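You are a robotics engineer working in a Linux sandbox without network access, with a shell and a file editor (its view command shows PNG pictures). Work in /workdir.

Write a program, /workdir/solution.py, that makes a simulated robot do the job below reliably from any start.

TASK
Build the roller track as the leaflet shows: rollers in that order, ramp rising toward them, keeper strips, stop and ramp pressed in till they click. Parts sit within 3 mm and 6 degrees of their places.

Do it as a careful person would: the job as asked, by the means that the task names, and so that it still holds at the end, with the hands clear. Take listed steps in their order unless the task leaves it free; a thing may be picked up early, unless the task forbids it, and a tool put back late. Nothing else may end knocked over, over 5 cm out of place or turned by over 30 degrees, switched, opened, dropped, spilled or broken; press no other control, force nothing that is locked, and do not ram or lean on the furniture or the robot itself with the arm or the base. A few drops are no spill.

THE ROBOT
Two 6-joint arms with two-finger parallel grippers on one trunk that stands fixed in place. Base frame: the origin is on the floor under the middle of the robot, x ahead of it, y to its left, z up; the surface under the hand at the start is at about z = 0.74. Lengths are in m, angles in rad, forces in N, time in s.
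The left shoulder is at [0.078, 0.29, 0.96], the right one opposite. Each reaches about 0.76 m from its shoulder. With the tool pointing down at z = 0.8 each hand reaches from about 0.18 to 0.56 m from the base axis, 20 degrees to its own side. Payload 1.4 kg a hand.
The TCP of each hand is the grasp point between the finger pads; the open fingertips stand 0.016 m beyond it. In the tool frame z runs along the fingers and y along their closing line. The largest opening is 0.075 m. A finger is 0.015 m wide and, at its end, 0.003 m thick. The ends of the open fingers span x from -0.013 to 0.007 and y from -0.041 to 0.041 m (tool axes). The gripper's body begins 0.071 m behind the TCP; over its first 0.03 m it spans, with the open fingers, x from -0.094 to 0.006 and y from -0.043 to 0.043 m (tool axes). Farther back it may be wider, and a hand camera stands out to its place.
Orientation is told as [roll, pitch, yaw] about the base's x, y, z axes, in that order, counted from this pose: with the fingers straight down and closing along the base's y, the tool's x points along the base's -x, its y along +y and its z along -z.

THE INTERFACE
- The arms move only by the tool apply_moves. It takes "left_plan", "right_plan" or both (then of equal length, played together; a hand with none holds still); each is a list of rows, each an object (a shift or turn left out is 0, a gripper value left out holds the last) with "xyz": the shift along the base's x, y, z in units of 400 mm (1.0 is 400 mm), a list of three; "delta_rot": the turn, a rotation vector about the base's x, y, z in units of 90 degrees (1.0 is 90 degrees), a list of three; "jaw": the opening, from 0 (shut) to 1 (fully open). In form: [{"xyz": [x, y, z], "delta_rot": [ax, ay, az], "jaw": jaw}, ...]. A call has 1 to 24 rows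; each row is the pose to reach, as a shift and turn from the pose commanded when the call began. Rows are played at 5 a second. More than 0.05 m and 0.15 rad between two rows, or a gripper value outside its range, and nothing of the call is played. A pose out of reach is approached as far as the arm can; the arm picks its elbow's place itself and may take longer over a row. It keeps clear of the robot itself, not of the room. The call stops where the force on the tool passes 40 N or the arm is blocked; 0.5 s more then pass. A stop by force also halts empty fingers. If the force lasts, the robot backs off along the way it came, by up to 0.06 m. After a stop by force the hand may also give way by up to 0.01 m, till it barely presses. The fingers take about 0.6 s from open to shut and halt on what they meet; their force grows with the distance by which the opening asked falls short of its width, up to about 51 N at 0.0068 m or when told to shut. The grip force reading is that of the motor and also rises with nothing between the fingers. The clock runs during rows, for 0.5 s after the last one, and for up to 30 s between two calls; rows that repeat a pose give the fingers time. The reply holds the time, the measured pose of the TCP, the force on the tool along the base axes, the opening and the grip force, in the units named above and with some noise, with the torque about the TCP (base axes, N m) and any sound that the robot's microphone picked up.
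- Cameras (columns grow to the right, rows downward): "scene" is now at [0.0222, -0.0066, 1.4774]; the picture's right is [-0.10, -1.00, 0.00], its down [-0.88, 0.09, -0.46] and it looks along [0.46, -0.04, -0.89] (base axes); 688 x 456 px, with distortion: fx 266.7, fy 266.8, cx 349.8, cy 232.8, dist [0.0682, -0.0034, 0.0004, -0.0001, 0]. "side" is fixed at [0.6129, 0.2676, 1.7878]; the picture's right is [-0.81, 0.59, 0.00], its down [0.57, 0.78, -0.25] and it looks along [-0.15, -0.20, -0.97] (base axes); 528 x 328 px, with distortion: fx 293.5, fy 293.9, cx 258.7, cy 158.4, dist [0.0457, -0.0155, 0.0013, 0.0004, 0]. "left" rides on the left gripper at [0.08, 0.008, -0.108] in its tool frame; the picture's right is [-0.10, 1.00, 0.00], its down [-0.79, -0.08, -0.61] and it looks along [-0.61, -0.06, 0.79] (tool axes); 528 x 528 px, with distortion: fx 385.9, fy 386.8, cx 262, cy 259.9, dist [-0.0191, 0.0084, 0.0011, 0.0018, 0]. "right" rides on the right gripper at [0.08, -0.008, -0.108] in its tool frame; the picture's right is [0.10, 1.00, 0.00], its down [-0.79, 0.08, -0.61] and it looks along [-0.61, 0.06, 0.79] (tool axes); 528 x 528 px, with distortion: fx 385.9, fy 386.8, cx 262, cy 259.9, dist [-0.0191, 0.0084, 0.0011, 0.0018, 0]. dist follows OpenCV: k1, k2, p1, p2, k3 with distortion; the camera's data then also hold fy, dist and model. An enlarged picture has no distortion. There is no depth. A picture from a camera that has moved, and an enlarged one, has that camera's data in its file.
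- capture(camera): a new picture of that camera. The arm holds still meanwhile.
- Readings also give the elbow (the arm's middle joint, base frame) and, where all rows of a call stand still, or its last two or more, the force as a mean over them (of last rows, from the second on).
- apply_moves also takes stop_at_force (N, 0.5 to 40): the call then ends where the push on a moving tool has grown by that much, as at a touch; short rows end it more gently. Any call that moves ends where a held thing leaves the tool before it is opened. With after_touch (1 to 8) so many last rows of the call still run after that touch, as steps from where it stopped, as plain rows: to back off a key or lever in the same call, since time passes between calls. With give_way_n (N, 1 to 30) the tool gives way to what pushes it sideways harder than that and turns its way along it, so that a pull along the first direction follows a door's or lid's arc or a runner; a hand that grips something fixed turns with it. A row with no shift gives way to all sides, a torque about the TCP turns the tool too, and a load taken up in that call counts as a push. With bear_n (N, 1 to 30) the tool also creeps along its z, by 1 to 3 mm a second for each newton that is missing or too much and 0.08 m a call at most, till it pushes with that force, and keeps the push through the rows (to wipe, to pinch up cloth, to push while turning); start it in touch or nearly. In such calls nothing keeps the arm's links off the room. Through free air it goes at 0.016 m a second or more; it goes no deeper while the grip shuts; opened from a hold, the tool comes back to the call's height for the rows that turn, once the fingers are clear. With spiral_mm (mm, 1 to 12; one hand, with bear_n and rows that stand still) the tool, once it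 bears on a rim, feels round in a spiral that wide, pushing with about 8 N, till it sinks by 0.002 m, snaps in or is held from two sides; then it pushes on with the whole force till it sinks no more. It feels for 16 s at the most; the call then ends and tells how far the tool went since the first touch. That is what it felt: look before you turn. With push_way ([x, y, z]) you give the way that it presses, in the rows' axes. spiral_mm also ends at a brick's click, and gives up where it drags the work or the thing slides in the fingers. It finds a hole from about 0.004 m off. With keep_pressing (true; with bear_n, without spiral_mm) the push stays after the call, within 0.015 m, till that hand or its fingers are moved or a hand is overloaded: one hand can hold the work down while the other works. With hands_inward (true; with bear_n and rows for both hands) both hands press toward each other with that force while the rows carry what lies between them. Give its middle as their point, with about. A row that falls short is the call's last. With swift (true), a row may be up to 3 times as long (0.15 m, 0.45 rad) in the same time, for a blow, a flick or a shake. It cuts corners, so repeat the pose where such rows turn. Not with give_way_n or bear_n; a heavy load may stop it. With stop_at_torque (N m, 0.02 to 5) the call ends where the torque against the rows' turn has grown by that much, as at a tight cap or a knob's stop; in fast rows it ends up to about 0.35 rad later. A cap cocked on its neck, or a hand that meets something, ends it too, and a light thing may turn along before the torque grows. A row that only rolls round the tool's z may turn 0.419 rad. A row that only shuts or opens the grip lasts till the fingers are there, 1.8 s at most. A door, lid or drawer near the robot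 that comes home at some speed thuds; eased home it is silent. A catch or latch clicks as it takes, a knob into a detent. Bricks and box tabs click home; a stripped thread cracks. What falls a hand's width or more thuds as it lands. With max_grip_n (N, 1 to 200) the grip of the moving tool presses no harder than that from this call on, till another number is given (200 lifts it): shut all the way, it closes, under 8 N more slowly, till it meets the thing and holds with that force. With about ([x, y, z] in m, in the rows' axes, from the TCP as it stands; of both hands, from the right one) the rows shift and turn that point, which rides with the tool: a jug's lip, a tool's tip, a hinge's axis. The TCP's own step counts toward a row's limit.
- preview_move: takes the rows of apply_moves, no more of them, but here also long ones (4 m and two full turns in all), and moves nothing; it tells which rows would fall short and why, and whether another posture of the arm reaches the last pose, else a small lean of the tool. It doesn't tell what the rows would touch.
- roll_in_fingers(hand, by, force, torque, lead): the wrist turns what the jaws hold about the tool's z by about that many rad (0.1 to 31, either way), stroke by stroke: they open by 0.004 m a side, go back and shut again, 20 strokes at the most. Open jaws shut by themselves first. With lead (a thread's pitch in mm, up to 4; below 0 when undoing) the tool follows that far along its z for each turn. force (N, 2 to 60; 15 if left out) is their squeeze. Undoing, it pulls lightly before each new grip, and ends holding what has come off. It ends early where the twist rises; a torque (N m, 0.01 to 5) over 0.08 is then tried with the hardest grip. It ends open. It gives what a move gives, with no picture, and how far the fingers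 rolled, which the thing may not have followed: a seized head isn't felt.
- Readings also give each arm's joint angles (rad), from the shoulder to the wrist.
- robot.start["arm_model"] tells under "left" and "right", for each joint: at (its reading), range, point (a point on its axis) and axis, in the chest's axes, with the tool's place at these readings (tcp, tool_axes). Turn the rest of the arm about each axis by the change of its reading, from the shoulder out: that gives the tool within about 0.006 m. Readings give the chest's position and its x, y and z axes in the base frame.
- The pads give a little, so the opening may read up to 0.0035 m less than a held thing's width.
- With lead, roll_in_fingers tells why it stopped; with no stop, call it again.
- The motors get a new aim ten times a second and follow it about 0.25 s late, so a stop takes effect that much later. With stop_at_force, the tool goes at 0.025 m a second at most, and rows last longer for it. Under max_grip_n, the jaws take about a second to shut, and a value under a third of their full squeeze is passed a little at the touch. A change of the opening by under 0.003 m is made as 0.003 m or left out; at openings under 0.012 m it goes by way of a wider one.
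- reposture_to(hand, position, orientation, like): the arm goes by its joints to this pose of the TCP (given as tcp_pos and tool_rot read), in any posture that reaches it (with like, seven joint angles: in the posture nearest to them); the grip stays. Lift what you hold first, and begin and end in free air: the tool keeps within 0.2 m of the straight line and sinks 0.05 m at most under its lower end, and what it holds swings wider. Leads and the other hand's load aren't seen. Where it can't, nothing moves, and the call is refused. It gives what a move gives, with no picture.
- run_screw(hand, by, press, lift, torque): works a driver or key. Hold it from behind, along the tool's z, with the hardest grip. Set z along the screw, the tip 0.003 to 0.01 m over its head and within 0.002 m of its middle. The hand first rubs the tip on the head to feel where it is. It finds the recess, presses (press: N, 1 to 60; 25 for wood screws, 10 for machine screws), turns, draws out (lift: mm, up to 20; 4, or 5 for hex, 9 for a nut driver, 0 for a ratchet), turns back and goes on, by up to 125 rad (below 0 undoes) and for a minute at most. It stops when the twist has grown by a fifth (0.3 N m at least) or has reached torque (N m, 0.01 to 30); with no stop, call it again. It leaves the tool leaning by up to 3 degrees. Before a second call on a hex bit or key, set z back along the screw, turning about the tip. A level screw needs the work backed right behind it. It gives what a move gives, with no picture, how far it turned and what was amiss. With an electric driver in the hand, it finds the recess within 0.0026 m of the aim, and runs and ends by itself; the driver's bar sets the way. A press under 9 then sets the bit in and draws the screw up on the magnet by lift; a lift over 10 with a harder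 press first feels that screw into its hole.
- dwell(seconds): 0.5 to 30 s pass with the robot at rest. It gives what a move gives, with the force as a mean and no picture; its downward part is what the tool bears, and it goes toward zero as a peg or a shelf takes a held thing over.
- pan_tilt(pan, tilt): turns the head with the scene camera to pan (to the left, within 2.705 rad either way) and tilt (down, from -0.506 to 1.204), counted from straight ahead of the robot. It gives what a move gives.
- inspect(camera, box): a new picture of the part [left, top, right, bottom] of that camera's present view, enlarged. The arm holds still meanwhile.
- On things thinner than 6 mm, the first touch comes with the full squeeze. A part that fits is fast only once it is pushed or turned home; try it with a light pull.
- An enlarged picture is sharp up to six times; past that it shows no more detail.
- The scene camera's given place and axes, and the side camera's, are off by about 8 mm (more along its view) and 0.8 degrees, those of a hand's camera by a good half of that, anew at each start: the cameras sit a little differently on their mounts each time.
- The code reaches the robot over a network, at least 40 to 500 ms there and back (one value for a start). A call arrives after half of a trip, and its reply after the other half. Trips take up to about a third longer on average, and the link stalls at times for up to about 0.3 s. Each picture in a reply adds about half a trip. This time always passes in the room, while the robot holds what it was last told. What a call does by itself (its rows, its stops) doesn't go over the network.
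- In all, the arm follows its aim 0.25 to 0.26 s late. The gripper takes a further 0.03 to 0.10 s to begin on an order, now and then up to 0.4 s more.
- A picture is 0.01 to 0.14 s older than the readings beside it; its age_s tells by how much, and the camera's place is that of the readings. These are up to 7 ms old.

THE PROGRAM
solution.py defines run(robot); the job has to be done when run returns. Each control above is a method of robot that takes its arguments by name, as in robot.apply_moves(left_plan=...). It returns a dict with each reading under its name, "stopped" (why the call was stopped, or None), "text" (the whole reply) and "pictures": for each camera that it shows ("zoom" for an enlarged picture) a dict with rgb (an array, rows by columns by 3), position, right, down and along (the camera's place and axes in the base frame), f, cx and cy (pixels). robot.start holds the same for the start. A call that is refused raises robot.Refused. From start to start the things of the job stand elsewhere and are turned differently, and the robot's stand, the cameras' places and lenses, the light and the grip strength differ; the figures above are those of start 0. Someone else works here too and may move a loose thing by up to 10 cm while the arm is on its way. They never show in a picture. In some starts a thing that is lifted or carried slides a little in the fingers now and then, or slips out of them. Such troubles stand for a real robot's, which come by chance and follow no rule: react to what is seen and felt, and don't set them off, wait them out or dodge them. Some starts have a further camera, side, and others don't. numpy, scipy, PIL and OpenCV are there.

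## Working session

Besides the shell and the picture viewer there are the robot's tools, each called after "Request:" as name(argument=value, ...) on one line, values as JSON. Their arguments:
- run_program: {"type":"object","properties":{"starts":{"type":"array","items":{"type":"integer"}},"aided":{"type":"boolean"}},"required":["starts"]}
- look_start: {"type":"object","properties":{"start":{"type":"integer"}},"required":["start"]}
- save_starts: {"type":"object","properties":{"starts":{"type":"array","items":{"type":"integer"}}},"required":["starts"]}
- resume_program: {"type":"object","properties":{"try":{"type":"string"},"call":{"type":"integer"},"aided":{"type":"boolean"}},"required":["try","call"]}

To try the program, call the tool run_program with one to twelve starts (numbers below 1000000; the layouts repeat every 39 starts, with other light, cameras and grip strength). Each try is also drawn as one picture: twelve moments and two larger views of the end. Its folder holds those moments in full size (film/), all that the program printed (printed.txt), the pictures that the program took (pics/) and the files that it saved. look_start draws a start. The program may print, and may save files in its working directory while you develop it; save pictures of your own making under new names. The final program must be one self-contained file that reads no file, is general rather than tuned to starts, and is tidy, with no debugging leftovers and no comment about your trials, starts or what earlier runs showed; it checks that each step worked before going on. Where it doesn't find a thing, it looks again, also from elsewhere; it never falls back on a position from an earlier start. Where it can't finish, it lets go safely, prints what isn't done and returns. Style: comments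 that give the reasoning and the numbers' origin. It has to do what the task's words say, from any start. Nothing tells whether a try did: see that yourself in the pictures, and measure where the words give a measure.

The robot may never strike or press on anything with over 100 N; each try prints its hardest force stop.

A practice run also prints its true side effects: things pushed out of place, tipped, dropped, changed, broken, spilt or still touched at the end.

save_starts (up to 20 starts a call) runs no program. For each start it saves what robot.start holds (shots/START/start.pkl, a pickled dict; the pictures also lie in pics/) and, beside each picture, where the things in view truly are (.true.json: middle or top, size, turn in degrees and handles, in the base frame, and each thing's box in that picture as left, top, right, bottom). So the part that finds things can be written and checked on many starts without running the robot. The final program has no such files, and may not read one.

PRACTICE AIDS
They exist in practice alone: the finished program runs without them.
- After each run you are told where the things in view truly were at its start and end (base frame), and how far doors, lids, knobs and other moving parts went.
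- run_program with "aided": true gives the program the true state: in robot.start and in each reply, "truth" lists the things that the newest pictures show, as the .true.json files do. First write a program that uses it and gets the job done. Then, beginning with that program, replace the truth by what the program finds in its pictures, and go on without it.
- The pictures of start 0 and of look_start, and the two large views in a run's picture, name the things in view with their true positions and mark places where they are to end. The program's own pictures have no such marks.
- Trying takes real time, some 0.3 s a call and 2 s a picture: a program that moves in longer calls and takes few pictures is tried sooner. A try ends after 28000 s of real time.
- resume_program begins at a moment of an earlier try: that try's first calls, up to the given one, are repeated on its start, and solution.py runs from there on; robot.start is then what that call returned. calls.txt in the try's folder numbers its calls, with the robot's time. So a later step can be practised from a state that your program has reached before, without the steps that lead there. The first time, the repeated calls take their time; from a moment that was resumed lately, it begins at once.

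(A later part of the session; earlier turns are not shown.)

```bash
cd /workdir; cat src/10_geom.py src/15_arm.py src/20_shape.py src/25_parts.py 2>/dev/null || ls src
```

```text
from contextlib import suppress
from functools import cache

import cv2
import numpy as np
from scipy.ndimage import distance_transform_edt
from scipy.optimize import linear_sum_assignment
from scipy.spatial import ConvexHull
from scipy.spatial.transform import Rotation

MM = 1e-3
DEG = np.pi / 180
HANDS = ("left", "right")
SIDE = {"left": 1, "right": -1}
OTHER = {"left": "right", "right": "left"}
TABLE = 0.74
UP = np.array([0.0, 0.0, 1.0])
DOWN = np.diag([-1.0, 1.0, -1.0])  # tool axes at roll = pitch = yaw = 0


# ---------------------------------------------------------------- rigid motions

def rot(v):
    return cv2.Rodrigues(np.asarray(v, float))[0]


def rot_x(a):
    return rot([a, 0, 0])


def rot_y(a):
    return rot([0, a, 0])


def rot_z(a):
    return rot([0, 0, a])


def log_rot(R):
    return Rotation.from_matrix(R).as_rotvec()


def pose(R=None, p=(0, 0, 0)):
    T = np.eye(4)
    if R is not None:
        T[:3, :3] = R
    T[:3, 3] = p
    return T


def shift(x, y, z):
    return pose(None, (x, y, z))


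def inv(T):
    return pose(T[:3, :3].T, -T[:3, :3].T @ T[:3, 3])


def apply(T, P):
    return np.asarray(P) @ T[:3, :3].T + T[:3, 3]


def motion(v):
    """Pose from a small shift v[:3] and a turn v[3:]."""
    return pose(rot(v[3:]), v[:3])


def log_pose(T):
    return np.r_[T[:3, 3], log_rot(T[:3, :3])]


def skew(p):
    return np.array([[0, -p[2], p[1]], [p[2], 0, -p[0]], [-p[1], p[0], 0]])


def adjoint(T):
    """Carries a small motion from the frame T into T's parent frame."""
    R = T[:3, :3]
    return np.block([[R, skew(T[:3, 3]) @ R], [np.zeros((3, 3)), R]])


def unit(v):
    v = np.asarray(v, float)
    return v / np.maximum(np.linalg.norm(v, axis=-1, keepdims=True), 1e-12)


def norm(v):
    return float(np.linalg.norm(v))


def wrap(a):
    return (a + np.pi) % (2 * np.pi) - np.pi


def apart(A, B):
    """Distance and angle between two poses."""
    return norm(A[:3, 3] - B[:3, 3]), norm(log_rot(A[:3, :3] @ B[:3, :3].T))


def blend(A, B, t):
    turn = log_rot(B[:3, :3] @ A[:3, :3].T)
    return pose(rot(turn * t) @ A[:3, :3], A[:3, 3] + (B[:3, 3] - A[:3, 3]) * t)


def moved(T, d):
    """T shifted by d along the parent's axes."""
    return shift(*d) @ T


def heading(v):
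    return float(np.arctan2(v[1], v[0]))


# ---------------------------------------------------------------- the arm's geometry

# Ranges, and the joints' places at zero angles (from robot.start["arm_model"]; the same for both
# arms but mirrored).
Q_LOW = np.array([-2.583, -1.535, 0.035, -1.535, 0.035, -2.059])
Q_HIGH = np.array([3.019, 2.059, 3.054, 1.535, 3.106, 2.059])
UPPER_ARM, FOREARM, WRIST_LINK = 0.264, float(np.hypot(0.06, 0.245)), 0.074
WRIST_TO_TCP = np.array([0.044, 0.0, 0.1663])  # tool axes
LEAST_BEND = 0.12  # the elbow is never straightened further; that costs 1 mm of reach
WORKING_BEND = 0.38  # with the elbow straighter than this the readings stray by up to a centimetre


def chain(hand, q):
    """Tool pose, and a point on and the direction of each joint's axis, at joint angles q."""
    s = SIDE[hand]
    points = np.array([[0.06, 0.3 * s, 0.96], [0.08, 0.3 * s, 0.96], [0.08, 0.3 * s, 1.224],
                       [0.02, 0.3 * s, 1.469], [0.02, 0.3 * s, 1.543], [0.02, 0.3 * s, 1.543]])
    axes = np.array([[0, 0, -s], [0, 1, 0], [0, 1, 0], [0, 1, 0], [-s, 0, 0], [0, 1, 0]], float)
    T = np.eye(4)
    for i in range(6):
        R = rot(axes[i] * q[i])
        T = T @ pose(R, points[i] - R @ points[i])
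        points[i], axes[i] = apply(T, points[i]), T[:3, :3] @ axes[i]
    return T @ pose([[1, 0, 0], [0, 0, -s], [0, s, 0]], [0.064, 0.1337 * s, 1.543]), points, axes


def joint_angles(hand, T):
    """Joint angles for the tool poses T (..., 4, 4), elbow up, and how far the arm could still stretch."""
    s = SIDE[hand]
    R = T[..., :3, :3]
    W = T[..., :3, 3] - R @ WRIST_TO_TCP - [0.06, 0.3 * s, 0.96]
    swing = np.arctan2(W[..., 1], W[..., 0])
    c, n = np.cos(swing)[..., None], np.sin(swing)[..., None]
    outward, sideways, upward = c * R[..., 0, :] + n * R[..., 1, :], c * R[..., 1, :] - n * R[..., 0, :], R[..., 2, :]
    q5 = np.arccos(np.clip(-s * sideways[..., 2], -1, 1))
    pitch = np.arctan2(outward[..., 2], upward[..., 2]) % (2 * np.pi)
    out = np.hypot(W[..., 0], W[..., 1]) - 0.02 - WRIST_LINK * np.sin(pitch)
    high = W[..., 2] - WRIST_LINK * np.cos(pitch)
    span = np.hypot(out, high)
    bend = np.arccos(np.clip((span ** 2 - UPPER_ARM ** 2 - FOREARM ** 2) / (2 * UPPER_ARM * FOREARM), -1, np.cos(LEAST_BEND)))
    q2 = np.arctan2(out, high) - np.arctan2(FOREARM * np.sin(bend), UPPER_ARM + FOREARM * np.cos(bend))
    q3 = bend + np.arctan2(0.06, 0.245)
    across = np.cos(pitch)[..., None] * outward - np.sin(pitch)[..., None] * upward
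    q6 = s * np.arctan2(across[..., 1], across[..., 0])
    return np.stack([-s * swing, q2, q3, pitch - q2 - q3, q5, q6], -1), UPPER_ARM + FOREARM - MM - span


def tool_poses(hand, q):
    """The tool poses for many sets of joint angles q (..., 6)."""
    s, flat = SIDE[hand], q.reshape(-1, 6)
    leans = np.cumsum(flat[:, 1:4], axis=1) - [0, np.arctan2(0.06, 0.245), 0]
    out, high = 0.02 + np.sin(leans) @ (UPPER_ARM, FOREARM, WRIST_LINK), np.cos(leans) @ (UPPER_ARM, FOREARM, WRIST_LINK)
    T = np.tile(np.eye(4), (len(flat), 1, 1))
    T[:, :3, :3] = (Rotation.from_euler("ZYX", np.c_[-s * flat[:, 0], leans[:, 2], -s * flat[:, 4]]).as_matrix()
                    @ Rotation.from_rotvec(np.outer(flat[:, 5], [0, 1, 0])).as_matrix() @ [[1, 0, 0], [0, 0, -s], [0, s, 0]])
    T[:, :3, 3] = np.c_[0.06 + out * np.cos(flat[:, 0]), s * (0.3 - out * np.sin(flat[:, 0])), 0.96 + high] + T[:, :3, :3] @ WRIST_TO_TCP
    return T.reshape(q.shape[:-1] + (4, 4))


# The shut hand as balls (tool axes: x, y, z, radius; and the side on which each moves as the fingers open):
# fingertips, the fingers' roots, the body's corners, camera and wrist.
HAND_BALLS = np.array([(x, side * y, z, radius, side * opens) for side in (1, -1) for x, y, z, radius, opens in (
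    (0, 0, 10, 7, 1), (0, 12, -55, 12, 1), (-45, 12, -50, 12, 1), (-85, 12, -55, 13, 1), (0, 32, -78, 13, 0), (-85, 32, -78, 13, 0))]
    + [(90, 0, -120, 28, 0), (-44, 0, -166, 40, 0)]) * [MM, MM, MM, MM, 0.5]
DECK = np.array([0.163, 0.47, 0.865])  # the robot refuses to move a hand in here: x, y and z of the corner


def body_room(hand, T, q, gap):
    """How far hands at the poses T (joint angles q) stay from the deck, the head's post and the own upper arm."""
    balls = HAND_BALLS[:, :3] + np.multiply.outer(gap, np.outer(HAND_BALLS[:, 4], [0, 1, 0]))
    P = balls @ np.swapaxes(T[..., :3, :3], -1, -2) + T[..., None, :3, 3]
    swing, lean = -SIDE[hand] * q[..., :1], q[..., 1:2]
    outward = np.stack([np.cos(swing), np.sin(swing), 0 * swing], -1)
    along = outward * np.sin(lean)[..., None] + UP * np.cos(lean)[..., None]
    off = P - [0.06, 0.3 * SIDE[hand], 0.96] - 0.02 * outward
    off -= along * np.clip((off * along).sum(-1, keepdims=True), -0.03, UPPER_ARM)
    room = np.min([np.linalg.norm(off, axis=-1) - 0.045, np.hypot(P[..., 0], P[..., 1]) - 0.06,
                   np.max([P[..., 0] - DECK[0], np.abs(P[..., 1]) - DECK[1], P[..., 2] - DECK[2]], axis=0)], axis=0)
    return (room - HAND_BALLS[:, 3]).min(-1)


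def gravity_torques(hand, q):
    """The joints' loads (N m) under guessed link masses; only their trend with posture matters."""
    T, P, A = chain(hand, q)
    masses = np.array([0, 1.2, 1.0, 0.4, 0.35, 0.8])
    centres = np.vstack([P[0], (P[1:4] + P[2:5]) / 2, P[4], apply(T, [-0.03, 0, -0.09])])
    return np.array([np.cross(masses[i:] @ (centres[i:] - P[i]), -9.81 * UP) @ A[i] for i in range(6)])

# ---------------------------------------------------------------- shapes

def box(x0, x1, y0, y1, z0, z1):
    return np.array([[x, y, z] for x in (x0, x1) for y in (y0, y1) for z in (z0, z1)], float)


def prism(xz, y0, y1):
    return np.array([[x, y, z] for x, z in xz for y in (y0, y1)], float)


def drum(radius, y0, y1, facets):
    angles = (np.arange(facets) + 0.5) * 2 * np.pi / facets
    return prism(radius * np.c_[np.cos(angles), np.sin(angles)], y0, y1)


def face_planes(V):
    E = ConvexHull(V).equations
    return E[np.unique(np.round(E, 5) + 0.0, axis=0, return_index=True)[1]]


class Shape:
    """A thing as convex solids (they hide and collide) and edges (they show in pictures).

    All is given in mm. An edge may be rounded: then it is the axis of the rounding,
    and the outline that a camera sees lies one radius beside it.
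    """

    def __init__(self):
        self.corners, self.planes, self.edges = [], [], []

    def solid(self, V):
        self.corners.append(V * MM)
        self.planes.append(face_planes(V * MM))

    def line(self, a, b, weight=1.0):
        self.edges.append(np.r_[np.multiply(a, MM), np.multiply(b, MM), np.zeros(7), weight, weight])

    def path(self, points, weight=1.0):
            self.line(a, b, weight)

    def body(self, V, radius=0.0, crease=0.5, keep=None):
        """A convex solid with its own edges; crease weighs those inside its outline."""
        self.solid(V)
        planes = face_planes(V)
        on = np.abs(V @ planes[:, :3].T + planes[:, 3]) < 1e-3
        core = np.array([v + np.linalg.lstsq(planes[o, :3], np.full(o.sum(), -radius), rcond=None)[0]
                         for v, o in zip(V, on)])
        for i in range(len(V)):
            for j in range(i):
                faces = np.flatnonzero(on[i] & on[j])
                if len(faces) == 2 and (keep is None or keep(V[i], V[j])):
                    n1, n2 = planes[faces, :3]
                    inner = crease if n1 @ n2 < 0.85 else 0.0  # facets of a round face don't show
                    self.edges.append(np.r_[core[i] * MM, core[j] * MM, n1, n2, radius * MM, 1.0, inner])

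    def done(self):
        self.edges = np.array(self.edges).reshape(-1, 15)
        self.hull = np.vstack(self.corners)
        self.centres = np.array([V.mean(0) for V in self.corners])
        self.radii = np.array([np.linalg.norm(V - V.mean(0), axis=1).max() for V in self.corners])
        return self

    def skin(self, spacing):
        """Points spread over the solids' faces, about spacing apart, with the corners."""
        points = [self.hull]
        for V, E in zip(self.corners, self.planes):
            for plane in E:
                face = V[np.abs(V @ plane[:3] + plane[3]) < 2e-5]
                axes = np.linalg.svd(face - face.mean(0))[2][:2]
                flat = (face - face[0]) @ axes.T
                a, b = [np.linspace(lo, hi, int((hi - lo) / spacing) + 2) for lo, hi in zip(flat.min(0), flat.max(0))]
                P = face[0] + np.stack(np.meshgrid(a, b), -1).reshape(-1, 2) @ axes
                points.append(P[(P @ E[:, :3].T + E[:, 3]).max(1) < 2e-5])
                ring = face[cv2.convexHull(flat.astype(np.float32), returnPoints=False)[:, 0]]
                points += [np.linspace(p, q, int(norm(q - p) / spacing) + 2) for p, q in zip(ring, np.roll(ring, 1, 0))]
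        P = np.vstack(points)
        P = P[self.gap(P) > -0.2 * MM]
        return P[np.unique(np.round(P / (0.6 * spacing)), axis=0, return_index=True)[1]]

    def hides(self, P, eye, margin):
        """Which of the points P lie behind this shape, grown by margin, as seen from eye."""
        hidden = np.zeros(len(P), bool)
        ray = eye - P
        length = np.einsum("ij,ij->i", ray, ray)
        for E, c, r in zip(self.planes, self.centres, self.radii):
            t = np.clip(np.einsum("ij,ij->i", c - P, ray) / length, 0, 1)
            off = P + ray * t[:, None] - c
            near = np.flatnonzero((np.einsum("ij,ij->i", off, off) < (r + 2 * abs(margin)) ** 2) & ~hidden)
            if len(near):
                a = P[near] @ E[:, :3].T + E[:, 3] - margin
                b = ray[near] @ E[:, :3].T + 1e-12
                t = -a / b
                hidden[near] = np.where(b < 0, t, 0).max(1).clip(0) < np.where(b > 0, t, 1).min(1).clip(None, 1)
        return hidden

    def gap(self, P):
        """Distance of each point from the shape (a lower bound near edges; below 0 inside)."""
        return np.min([(P @ E[:, :3].T + E[:, 3]).max(1) for E in self.planes], axis=0)


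# The parts' sizes, in mm, are measured from enlarged pictures of them.
# Channel frame: origin on the mat under its middle, the arrow points along -x.
NOTCHES = (np.arange(8) - 3.5) * 52


def make_channel():
    s = Shape()
    s.solid(box(-240, 240, -34, 34, 0, 3))
    top = [(-240, 32)]
    for x in NOTCHES:
        top += [(x - 6, 32), (x - 3.4, 29), (x - 3.4, 22), (x + 3.4, 22), (x + 3.4, 29), (x + 6, 32)]
    top.append((240, 32))
    ends = [[(-240, 0), (-240, 32)]]
    for x in NOTCHES:
        ends += [[(x - 3.4, 0), (x - 3.4, 29), (x - 6, 32)], [(x + 3.4, 0), (x + 3.4, 29), (x + 6, 32)]]
    ends.append([(240, 0), (240, 32)])
    for k in (1, -1):
        s.solid(np.array([[x, k * y, z] for x in (-240, 240)
                          for y, z in ((31, 0), (31, 11), (32.4, 14), (34, 14), (34, 0))], float))
        s.solid(box(-240, 240, 22 * k, 25 * k, 0, 22))
        for a, b in zip(ends[::2], ends[1::2]):
            s.solid(prism(a + b, 22 * k, 25 * k))
        for y in (22 * k, 25 * k):
            # Short edges are all that fixes the place along the channel, so they weigh more.
            for (x0, z0), (x1, z1) in zip(top, top[1:]):
                s.line((x0, y, z0), (x1, y, z1), 1.0 if abs(x1 - x0) > 10 else 2.0)
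            s.line((-240, y, 3), (240, y, 3), 0.6)
        for x, z in top:
            s.line((x, 22 * k, z), (x, 25 * k, z), 2.0)
        s.line((-240, 34 * k, 14), (240, 34 * k, 14))
        s.line((-240, 32.4 * k, 14), (240, 32.4 * k, 14), 0.4)
        s.line((-240, 34 * k, 0), (240, 34 * k, 0), 0.3)
        for x in (-206, 0, 206):  # roofed blocks in the groove; a strip goes between two of them
            s.solid(prism([(x - 2, 0), (x - 2, 17), (x, 21), (x + 2, 17), (x + 2, 0)], 25 * k, 31 * k))
        for x in (-240, 240):
            s.path([(x, k * y, z) for y, z in ((34, 0), (34, 14), (32.4, 14))])
            s.path([(x, k * y, z) for y, z in ((31, 3), (25, 3), (25, 32))], 2.0)
            s.line((x, 22 * k, 32), (x, 22 * k, 24), 2.0)
    for x0 in (-240, -213, 204, 237):
        s.solid(box(x0, x0 + 3, -22, 22, 0, 24))
        for x in (x0, x0 + 3):
            s.line((x, -22, 24), (x, 22, 24), 1.5)
            s.line((x, -22, 3), (x, 22, 3), 1.0 if abs(x) < 240 else 0.0)
    s.path([(-200, -15, 3.2), (-200, 15, 3.2), (-80.3, 15, 3.2), (-80.3, -15, 3.2), (-200, -15, 3.2)])
    return s.done()


def make_roller():
    """Origin in its middle, axle along y."""
    s = Shape()
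    s.body(drum(18.08, -20, 20, 24), 1.0, 0.3)
    s.solid(drum(7, -21.5, 21.5, 8))
    s.body(drum(3, -24, 24, 8), 0.0, 0.3)
    return s.done()


def make_strip():
    """Origin under the middle of the web, length along x, head up."""
    s = Shape()
    s.body(box(-101, 101, -2.6, 2.6, 0, 30), 0.9, 0.4)
    s.body(box(-101, 101, -6.6, 6.6, 30, 38), 0.9, 0.4)
    s.edges = [np.r_[e[:13], e[13:] * (1 if abs(e[3] - e[0]) > 0.1 else 3)] for e in s.edges]
    return s.done()


def make_stop():
    """Origin under the middle of the foot; a rubber pad on each face."""
    s = Shape()
    s.body(box(-11.5, 11.5, -21.6, 21.6, 0, 29.2), 0.5, 0.4)
    s.body(box(-9.5, 9.5, -25, 25, 29.2, 70), 3.6, 0.0)
    s.solid(box(-10.4, 10.4, -17, 17, 45.6, 64))
    for x in (-10.4, 10.4):
        s.path([(x, y, z) for y, z in ((-17, 45.6), (17, 45.6), (17, 64), (-17, 64), (-17, 45.6))], 0.7)
    return s.done()


def make_ramp():
    """Origin under its middle, the high side facing -x."""
    s = Shape()
    s.body(prism([(-14.6, 0), (14.6, 0), (14.6, 29.7), (-14.6, 41)], -21.6, 21.6), 0.7, 0.35)
    return s.done()


RACK_SEATS = [(x, 0, 23) for x in (-99, -33, 33, 99)]
HOLDER_SLOTS = (-25, 25)


def make_rack(full):
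    """The rollers lie across it."""
    s = Shape()
    s.body(box(-130, 130, -36.1, 36.1, 0, 4), 0.8, 0.2)
    for k in (1, -1):
        s.body(box(-115, 115, 22 * k, 27 * k, 4, 26), 0.0, 0.3)
    for seat in RACK_SEATS * full:
        s.body(drum(18.08, -20, 20, 24) + seat, 1.0, 0.2)
    return s.done()


def make_holder():
    s = Shape()
    s.body(box(-42.2, 42.2, -85.3, 85.3, 0, 4), 0.8, 0.2)
    for x in HOLDER_SLOTS:
        for j, k in ((1, 1), (1, -1), (-1, 1), (-1, -1)):
            s.body(box(x + 3.4 * j, x + 8.8 * j, 54 * k, 66 * k, 4, 15.5), 0.7, 0.4)
    return s.done()


CHANNEL, ROLLER, STRIP, STOP, RAMP = make_channel(), make_roller(), make_strip(), make_stop(), make_ramp()
RACK, FULL_RACK, HOLDER = make_rack(False), make_rack(True), make_holder()

# A finger's sections in the tool frame: z, x from, x to, y from, y to (y from the pad's plane).
FINGER = [(15.8, -7, 5.7, 0, 2.7), (-12.5, -30.6, 7, 0.8, 6.6), (-34, -56, 8.1, 1.8, 14.4),
          (-48, -95, 8.7, 2.4, 23), (-71, -95, 9.3, 2.8, 23)]
TIP = FINGER[0][0] * MM
FULL_GAP = 0.075


def make_gripper(gap):
    """Fingers, body, motor and camera. Its edges are the fingers' outline as their own camera sees it."""
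    s = Shape()
    g = gap / 2 / MM
    for k in (1, -1):
        cuts = [[[x, k * (g + y), z] for x in (x0, x1) for y in (y0, y1)] for z, x0, x1, y0, y1 in FINGER]
        for a, b in zip(cuts, cuts[1:]):
            s.solid(np.array(a + b))
        s.path([(x, k * (g + y), z) for x, y, z in ((-7, 0, 15.8), (5.7, 0, 15.8), (5.7, 2.7, 15.8))], 2.0)
        s.path([(x, k * (g + y), z) for x, y, z in ((5.7, 2.7, 15.8), (7, 6.6, -12.5), (9.1, 22.1, -55.3))])
        s.path([(x, k * (g + y), z) for x, y, z in ((-7, 0, 15.8), (-30.6, 0.8, -12.5), (-39, 1.3, -22.6))])
    s.solid(box(-95, 9, -43, 43, -88, -61))
    s.solid(drum(32, -200, -88, 8)[:, [0, 2, 1]] - [44, 0, 0])
    s.solid(box(9, 108, -22, 22, -140, -98))  # the camera on its rod
    return s.done()
```

```bash
cd /workdir; cat src/55_arm.py src/60_calibration.py
```

```text
# ---------------------------------------------------------------- an arm

# The hand cameras as the pictures' data place them on the tool.
MOUNTS = {"left": pose(rot([-0.4963, -0.5476, 1.6021]), [0.08, 0.0077, -0.107]),
          "right": pose(rot([-0.5335, -0.4839, 1.4159]), [0.08, -0.0079, -0.1075])}
# What may be off between readings and truth, as standard deviations: the shoulder's place and
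# turn, the joints' zeros, their give under load (rad per N m, about GIVE), the camera's mount.
GIVE = np.array([0, 0.001, 0.002, 0.01, 0.015, 0.005])
ARM_DOUBT = np.r_[np.array([12, 8, 6]) * MM, np.array([0.8, 1.2, 0.8]) * DEG, np.array([0.7, 1.3, 1.3, 3.5, 2, 2.5]) * DEG,
                  0.5 * GIVE + 0.0007, np.array([2.3, 2.3, 5.4]) * MM, [0.45 * DEG] * 3]
LAG = np.array([0.005, 0.012, 0.010, 0.007, 0.007, 0.007])  # rad by which friction holds each joint back
RUN_UP = 0.025  # a fine move ends by sinking this far
ROUND_TIP = np.array([[0.02, 0, TIP], [-0.02, 0, TIP], [0, 0.02, TIP], [0, -0.02, TIP]])


class Trouble(Exception):
    """A step didn't go as planned."""


class Link:
    """The robot, and its newest readings."""

    def __init__(self, robot):
        self.robot, self.last = robot, robot.start
        self.snaps, self.popped = 0, False  # parts heard going home, and coming out again

    def call(self, control, **arguments):
        try:
            self.last = getattr(self.robot, control)(**arguments)
        except self.robot.Refused as refusal:
            raise Trouble(refusal) from refusal
        heard = " ".join(line for line in self.last["text"].splitlines() if "heard" in line)
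        self.snaps += "snap" in heard or "click" in heard
        self.popped |= "pop" in heard
        return self.last

    def picture(self, camera, rows=None):
        data = self.robot.capture(camera=camera)["pictures"][camera]
        return Picture({**data, "rgb": data["rgb"][:rows]})

    def enlarged(self, camera, part):
        return Picture(self.robot.inspect(camera=camera, box=[int(b) for b in part])["pictures"]["zoom"])


class Arm:
    """Poses named T are true ones, in the frame of the survey; q and aim are as the robot counts them."""

    def __init__(self, link, hand):
        self.link, self.hand = link, hand
        self.aim = self.reading
        self.fault = np.zeros(len(ARM_DOUBT))
        self.doubt = np.diag(ARM_DOUBT ** 2)
        self.lag, self.side, self.runs = LAG.copy(), np.ones(6), 0  # of the approaches at the present place
        self.retreat = None  # the way out, while the hand is at the other one
        self.shunned = []  # poses at which something went wrong
        self.adrift = False  # a stop has reset the aim, to a pose that is only roughly known
        self.shoulder = shift(0.06, 0.3 * SIDE[hand], 0.96)
        self.held = self.width = None  # the part in the fingers, and its width there
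        self.grip = self.meant = None  # its pose in the tool's frame: as last seen, and as it was meant

    def read(self, name):
        return np.array(self.link.last[f"{self.hand}_{name}"], float)

    @property
    def reading(self):
        roll, pitch, yaw = self.read("tool_rot")
        return pose(rot_z(yaw) @ rot_y(pitch) @ rot_x(roll) @ DOWN, self.read("tcp_pos"))

    @property
    def q(self):
        return joint_angles(self.hand, self.reading)[0]

    @property
    def gap(self):
        return float(self.read("finger_gap"))

    @property
    def base(self):
        return self.shoulder @ motion(self.fault[:6]) @ inv(self.shoulder)

    @property
    def mount(self):
        return MOUNTS[self.hand] @ motion(self.fault[18:])

    @property
    def T(self):
        return self.tool_at(self.q)

    def bend(self, q):
        """By how much the links' angles differ from the motors'."""
        return self.fault[6:12] + (GIVE + self.fault[12:18]) * gravity_torques(self.hand, q)

    def tool_at(self, q):
        return self.base @ chain(self.hand, q + self.bend(q))[0]

    def angles_for(self, T):
        links = joint_angles(self.hand, inv(self.base) @ T)[0]
        return links - self.bend(links - self.bend(links))

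    def leeway(self, T, gap=FULL_GAP):
        """How far (rad) the poses T (..., 4, 4) keep the arm from its joints' ends, from full stretch
        and from the robot's body; 0.1 m counts as 1 rad there."""
        shape, T = T.shape[:-2], T.reshape(-1, 4, 4)
        links, slack = joint_angles(self.hand, inv(self.base) @ T)
        q = links - self.bend(np.array([0, 1.0, 1.0, 0.9, 1.57, 0]))
        straight = np.minimum(q[:, 2], links[:, 2]) - np.arctan2(0.06, 0.245) - WORKING_BEND
        leeway = np.minimum(np.minimum(q - Q_LOW, Q_HIGH - q).min(1), np.where(straight > 0, straight, 4 * (slack - 0.008)))
        # The body must be clear of the hand where it truly is, and where the robot takes it to be.
        i = np.flatnonzero((T[:, 0, 3] < 0.4) & (leeway > -0.2))
        if len(i):
            rooms = [body_room(self.hand, at, q[i], np.broadcast_to(gap, len(T))[i]) for at in (T[i], tool_poses(self.hand, q[i]))]
            leeway[i] = np.minimum(leeway[i], 10 * (np.minimum(rooms[0] + 0.004, rooms[1]) - 0.003))
        return leeway.reshape(shape)

    def camera_slopes(self, q):
        """The camera's pose, and its small motions (own frame) by each fault and by each joint."""
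        T, P, A = chain(self.hand, q + self.bend(q))
        camera = T @ self.mount
        joints = adjoint(inv(camera)) @ np.vstack([np.cross(P, A).T, A.T])
        camera = self.base @ camera
        base = adjoint(inv(camera) @ self.base @ self.shoulder)
        return camera, np.hstack([base, joints, joints * gravity_torques(self.hand, q), np.eye(6)]), joints

    def look(self, rows=None):
        """A picture of the hand's camera, placed by the arm's model."""
        pic = self.link.picture(self.hand, rows)
        pic.at = self.T @ self.mount
        return pic

    def within_reach(self, T):
        """The pose near T that keeps each joint off its ends; a row out of reach would cut the call short."""
        return chain(self.hand, np.clip(joint_angles(self.hand, T)[0], Q_LOW + 0.02, Q_HIGH - 0.02))[0]

    def play(self, aims, jaw=None, may_stop=False, **options):
        """Goes through the aims, with rows put in where two lie too far apart for one step."""
        aims, rows = [self.within_reach(T) for T in aims], []
        for a, b in zip([self.aim] + aims, aims):
            far, turn = apart(a, b)
            n = int(max(far / 0.04, turn / 0.13)) + 1
            rows += [self.within_reach(blend(a, b, (i + 1) / n)) for i in range(n)]
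        while rows:
            now, rows = rows[:20], rows[20:]
            plan = [{"xyz": list((T - self.aim)[:3, 3] / 0.4),
                     "delta_rot": list(log_rot(T[:3, :3] @ self.aim[:3, :3].T) / (np.pi / 2))} for T in now]
            if jaw is not None:
                for row in plan:
                    row["jaw"] = float(np.clip(jaw / FULL_GAP, 0, 1))
            reply = self.link.call("apply_moves", **{self.hand + "_plan": plan}, **options)
            self.aim = now[-1]
            if reply["stopped"] or "out of reach" in reply["text"]:
                self.aim, self.adrift = self.reading, True
                if not may_stop:
                    raise Trouble(reply["stopped"] or "a pose is out of reach")
                break

    def regain_aim(self):
        """Rows count from the commanded pose, which a stop leaves unknown; this control sets it outright."""
        here = self.reading
        self.link.call("reposture_to", hand=self.hand, position=list(self.read("tcp_pos")),
                       orientation=list(self.read("tool_rot")), like=list(self.read("joint angles")))
        note(" regained", mmdeg(inv(here) @ self.reading))
        self.aim, self.adrift = here, False

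    def aim_for(self, T, lead=0.0):
        return chain(self.hand, self.angles_for(T) + lead)[0]

    def fingers(self, gap, **options):
        self.play([self.aim] * 2, gap, **options)

    def nudge(self, d, steps=1, **options):
        """A straight move from the present aim."""
        self.play([moved(self.aim, np.multiply(d, (i + 1) / steps)) for i in range(steps)], **options)

    def way_to(self, goal, bulge):
        """Poses from here to the goal: the wrist swings round the shoulder, and its joints turn evenly."""
        ends = [inv(self.base) @ T for T in (self.T, goal)]
        wrists = [apply(T, -WRIST_TO_TCP) - self.shoulder[:3, 3] for T in ends]
        a, b = [np.r_[norm(w[:2]), heading(w), w[2], joint_angles(self.hand, T)[0]] for w, T in zip(wrists, ends)]
        n = int(max((apart(*ends)[0] + 2 * bulge) / 0.025, np.abs(b - a).max() / 0.08)) + 1
        way = []
        for t in np.linspace(0, 1, n + 1):
            out, swing, high, *q = a + (b - a) * t
            R, more = chain(self.hand, q)[0][:3, :3], bulge * np.sin(np.pi * t) ** 0.6
            wrist = self.shoulder[:3, 3] + rot_z(swing) @ [out + more, 0, high + more / 2]
            way.append(self.base @ pose(R, wrist + R @ WRIST_TO_TCP))
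        return way

    def travel(self, goal, terrain, clear=0.015, jaw=None):
        """Goes to the goal, no higher than keeps the hand and its load clear of everything."""
        gap = self.gap if jaw is None else jaw
        points = hand_points(max(self.gap, gap))[::2]
        if self.held:
            points = np.vstack([points, apply(self.grip, self.held.kind.skin[::3])])
        ways, clear = [], clear + 0.01 * self.adrift
        for bulge in (0, 0.04, 0.08, 0.13):
            way = self.way_to(goal, bulge)
            heights = np.array([T[2, 3] + max(0.0, terrain.shortfall(apply(T, points)) + clear) for T in way])
            heights = np.max([np.pad(heights, 2, "edge")[k:k + len(way)] for k in range(5)], axis=0)
            heights = np.minimum(np.maximum.accumulate(heights), np.maximum.accumulate(heights[::-1])[::-1])
            way = [moved(T, (z - T[2, 3]) * UP) for T, z in zip(way, heights)]
            leeway = self.leeway(np.array(way[1:]), gap)
            ways.append((np.maximum(0.1 - leeway, 0).sum() + bulge, leeway.min(), way))
            if leeway.min() > 0.1:
                break
        _, leeway, way = min(ways, key=lambda w: w[0])
        if leeway < -0.15:
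            raise Trouble("no way within reach")
        # The arm cuts corners, so it rests a row at the top of the lift and before sinking.
        aims = [self.aim_for(T) for T in way[:1] + way + way[-1:] + [goal]]
        self.lag, self.runs = np.clip(0.5 * (self.lag + LAG), 0, 2 * LAG), 0
        self.play(aims[:2])
        self.play(aims[2:], jaw)

    def miss(self, T, points, back=UP):
        """How far the worst of these points of the tool is off; along `back` it matters less."""
        miss = apply(T, points) - apply(self.T, points)
        return float(np.linalg.norm(miss - 0.6 * np.outer(miss @ back, back), axis=1).max())

    def approach(self, T, back=UP, run=RUN_UP):
        """Friction and play leave each joint on the side it came from. So every joint comes from
        a set side, and the last stretch is straight, against `back`."""
        q, before = self.angles_for(T), self.angles_for(moved(T, run * back))
        self.side = np.where(q - before < -0.002, -1, 1)
        swing = before - self.side * np.maximum(4 * LAG - np.abs(q - before), 0)
        way = [before, swing, swing, (swing + before) / 2, before]
        way += [self.angles_for(moved(T, d * back)) for d in np.linspace(run, 0, int(run / 0.006) + 1)[1:]] + [q]
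        self.play([chain(self.hand, a + self.side * self.lag)[0] for a in way])

    def learn(self, T):
        """Takes in what the last approach missed. The arm lands 0.4 mm off by chance, so the misses are averaged."""
        if self.adrift:
            self.aim, self.adrift = chain(self.hand, self.q + self.side * self.lag)[0], False
        else:
            self.runs += 1
            self.lag = self.lag + self.side * (self.angles_for(T) - self.q) / min(self.runs + 0.4, 4)

    def settle(self, T, within=0.001, points=ROUND_TIP, back=UP, tries=5):
        """Brings these points of the tool to where they lie with the tool at T."""
        for attempt in range(tries):
            self.approach(T, back)
            done = self.miss(T, points, back) < within * (1 + 0.15 * attempt) and not self.adrift
            self.learn(T)
            if done:
                break
        note("  settle", self.hand, attempt, np.round((T - self.T)[:3, 3] * 1e3, 1), "%.2f" % (apart(T, self.T)[1] / DEG))

    def glide(self, start, end, step=0.006, **options):
        """Goes on in a straight line from the pose that the arm has approached."""
        n = int(apart(start, end)[0] / step) + 1
        way = [blend(start, end, min(i / n, 1)) for i in range(1, n + 2)]
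        self.play([self.aim_for(T, self.side * self.lag) for T in way], **options)


# ---------------------------------------------------------------- where the hands truly are

def compound(things):
    """Several things as one shape, in the base frame."""
    s = Shape()
    for t in things:
        E, R = t.shape.edges, t.T[:3, :3]
        s.edges += list(np.c_[apply(t.T, E[:, :3]), apply(t.T, E[:, 3:6]), E[:, 6:9] @ R.T, E[:, 9:12] @ R.T, E[:, 12:]])
        for V in t.shape.corners:
            s.solid(apply(t.T, V) / MM)
    return s.done()


def root(covariance):
    """A spread (standard motions as columns) with this covariance."""
    return np.linalg.cholesky(covariance + 1e-12 * np.eye(len(covariance)))


def own_hand(arm):
    """The gripper as a hider in its own camera's pictures."""
    fingers = make_gripper(arm.gap)
    del fingers.planes[-1]  # the camera itself
    return fingers, inv(arm.mount), 1.5 * MM


def view_pose(arm, R, point, distance, pixel=(262, 170)):
    """The tool pose of orientation R whose camera has the point at that pixel (above the fingers)."""
    ray = unit([(pixel[0] - 262) / 386, (pixel[1] - 260) / 386, 1])
    return pose(R, point - R @ apply(arm.mount, ray * distance))


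class Calibration:
    """The readings are off by up to 25 mm and 7 degrees. This fits each arm's faults, and small
    corrections to the fixtures' places, to what the hand cameras see of the fixtures."""

    def __init__(self, arms, fixtures):
        self.arms, self.fixtures = arms, fixtures
        self.first = [t.T for t in fixtures]
        self.sights = []  # arm, joint angles, fixture's index (None: the fingers), fit
        self.prior = np.r_[ARM_DOUBT, ARM_DOUBT, [0.001, 0.001, 0.2 * DEG] * len(fixtures)]
        self.x = np.zeros(len(self.prior))

    def solve(self):
        n = len(ARM_DOUBT)
        for _ in range(4):
            H, g = np.diag(self.prior ** -2), -self.x / self.prior ** 2
            for arm, q, k, fit in self.sights:
                J, own = np.zeros((6, len(self.x))), slice(n * self.arms.index(arm), n * (self.arms.index(arm) + 1))
                back = adjoint(inv(fit.T))
                noise = np.linalg.inv(fit.info + np.eye(6) / 0.05 ** 2)
                if k is None:
                    expected = inv(arm.mount)
                    J[:, own][:, 18:] = -back
                else:
                    camera, faults, joints = arm.camera_slopes(q)
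                    expected = inv(camera) @ self.fixtures[k].T
                    J[:, own] = -back @ faults
                    J[[0, 1, 5], 2 * n + 3 * k + np.arange(3)] = 1
                    joints = back @ joints * 0.001  # each joint's play
                    noise += joints @ joints.T + np.diag([0.2 * MM] * 3 + [0.001] * 3) ** 2
                miss, W = log_pose(inv(expected) @ fit.T), np.linalg.inv(noise)
                W /= 1 + miss @ W @ miss / 40 * (len(self.sights) > 12)  # a wrong fit counts for little
                H, g = H + J.T @ W @ J, g + J.T @ W @ miss
            self.x += np.linalg.solve(H, g)
            for i, arm in enumerate(self.arms):
                arm.fault = self.x[n * i:n * i + n].copy()
                arm.doubt = np.linalg.inv(H)[n * i:n * i + n, n * i:n * i + n]
            for t, T, (x, y, yaw) in zip(self.fixtures, self.first, self.x[2 * n:].reshape(-1, 3)):
                t.T = T @ pose(rot_z(yaw), (x, y, 0))

    def see_fingers(self, arm):
        spread = adjoint(arm.mount) @ root(arm.doubt[18:, 18:] + np.diag([0.0005] * 3 + [0.002] * 3) ** 2)
        fit = fit_shape(arm.look(), own_hand(arm)[0], inv(arm.mount), spread)
        note(arm.hand, "fingers %.2f" % fit.share)
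        if fit.share > 0.5:
            self.sights.append((arm, None, None, fit))
            self.solve()

    def see_fixtures(self, arm, parts):
        """Finds the whole bench in a picture, then each fixture on its own. Gives the number found."""
        pic, q, hand, count = arm.look(), arm.q, own_hand(arm), len(self.sights)
        camera, faults, joints = arm.camera_slopes(q)
        doubt = faults @ arm.doubt @ faults.T + joints @ joints.T * 0.002 ** 2
        shape = compound(self.fixtures + [t for t in parts if t.kind.round])
        bench = fit_shape(pic, shape, inv(camera), adjoint(camera) @ root(doubt), [hand], 6)
        pic.at = inv(bench.T)
        keep("cal", pic, arm, items=[(t.kind.name, t.T) for t in self.fixtures])
        for k, t in enumerate(self.fixtures if bench.share > 0.42 else ()):
            hiders = [hand] + hiders_in(pic, [u for u in self.fixtures + parts if u is not t], 1.5 * MM)
            fit = fit_shape(pic, t.shape, bench.T @ t.T, np.diag([0.0015] * 3 + [0.5 * DEG] * 3), hiders)
            if fit.share > 0.55 and fit.seen > 500:
                self.sights.append((arm, q, k, fit))
        note(" cal %.2f" % bench.share, [(k, round(float(f.share), 2)) for _, _, k, f in self.sights[count:]], mmdeg(inv(camera) @ pic.at))
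        self.solve()
        return len(self.sights) - count
```

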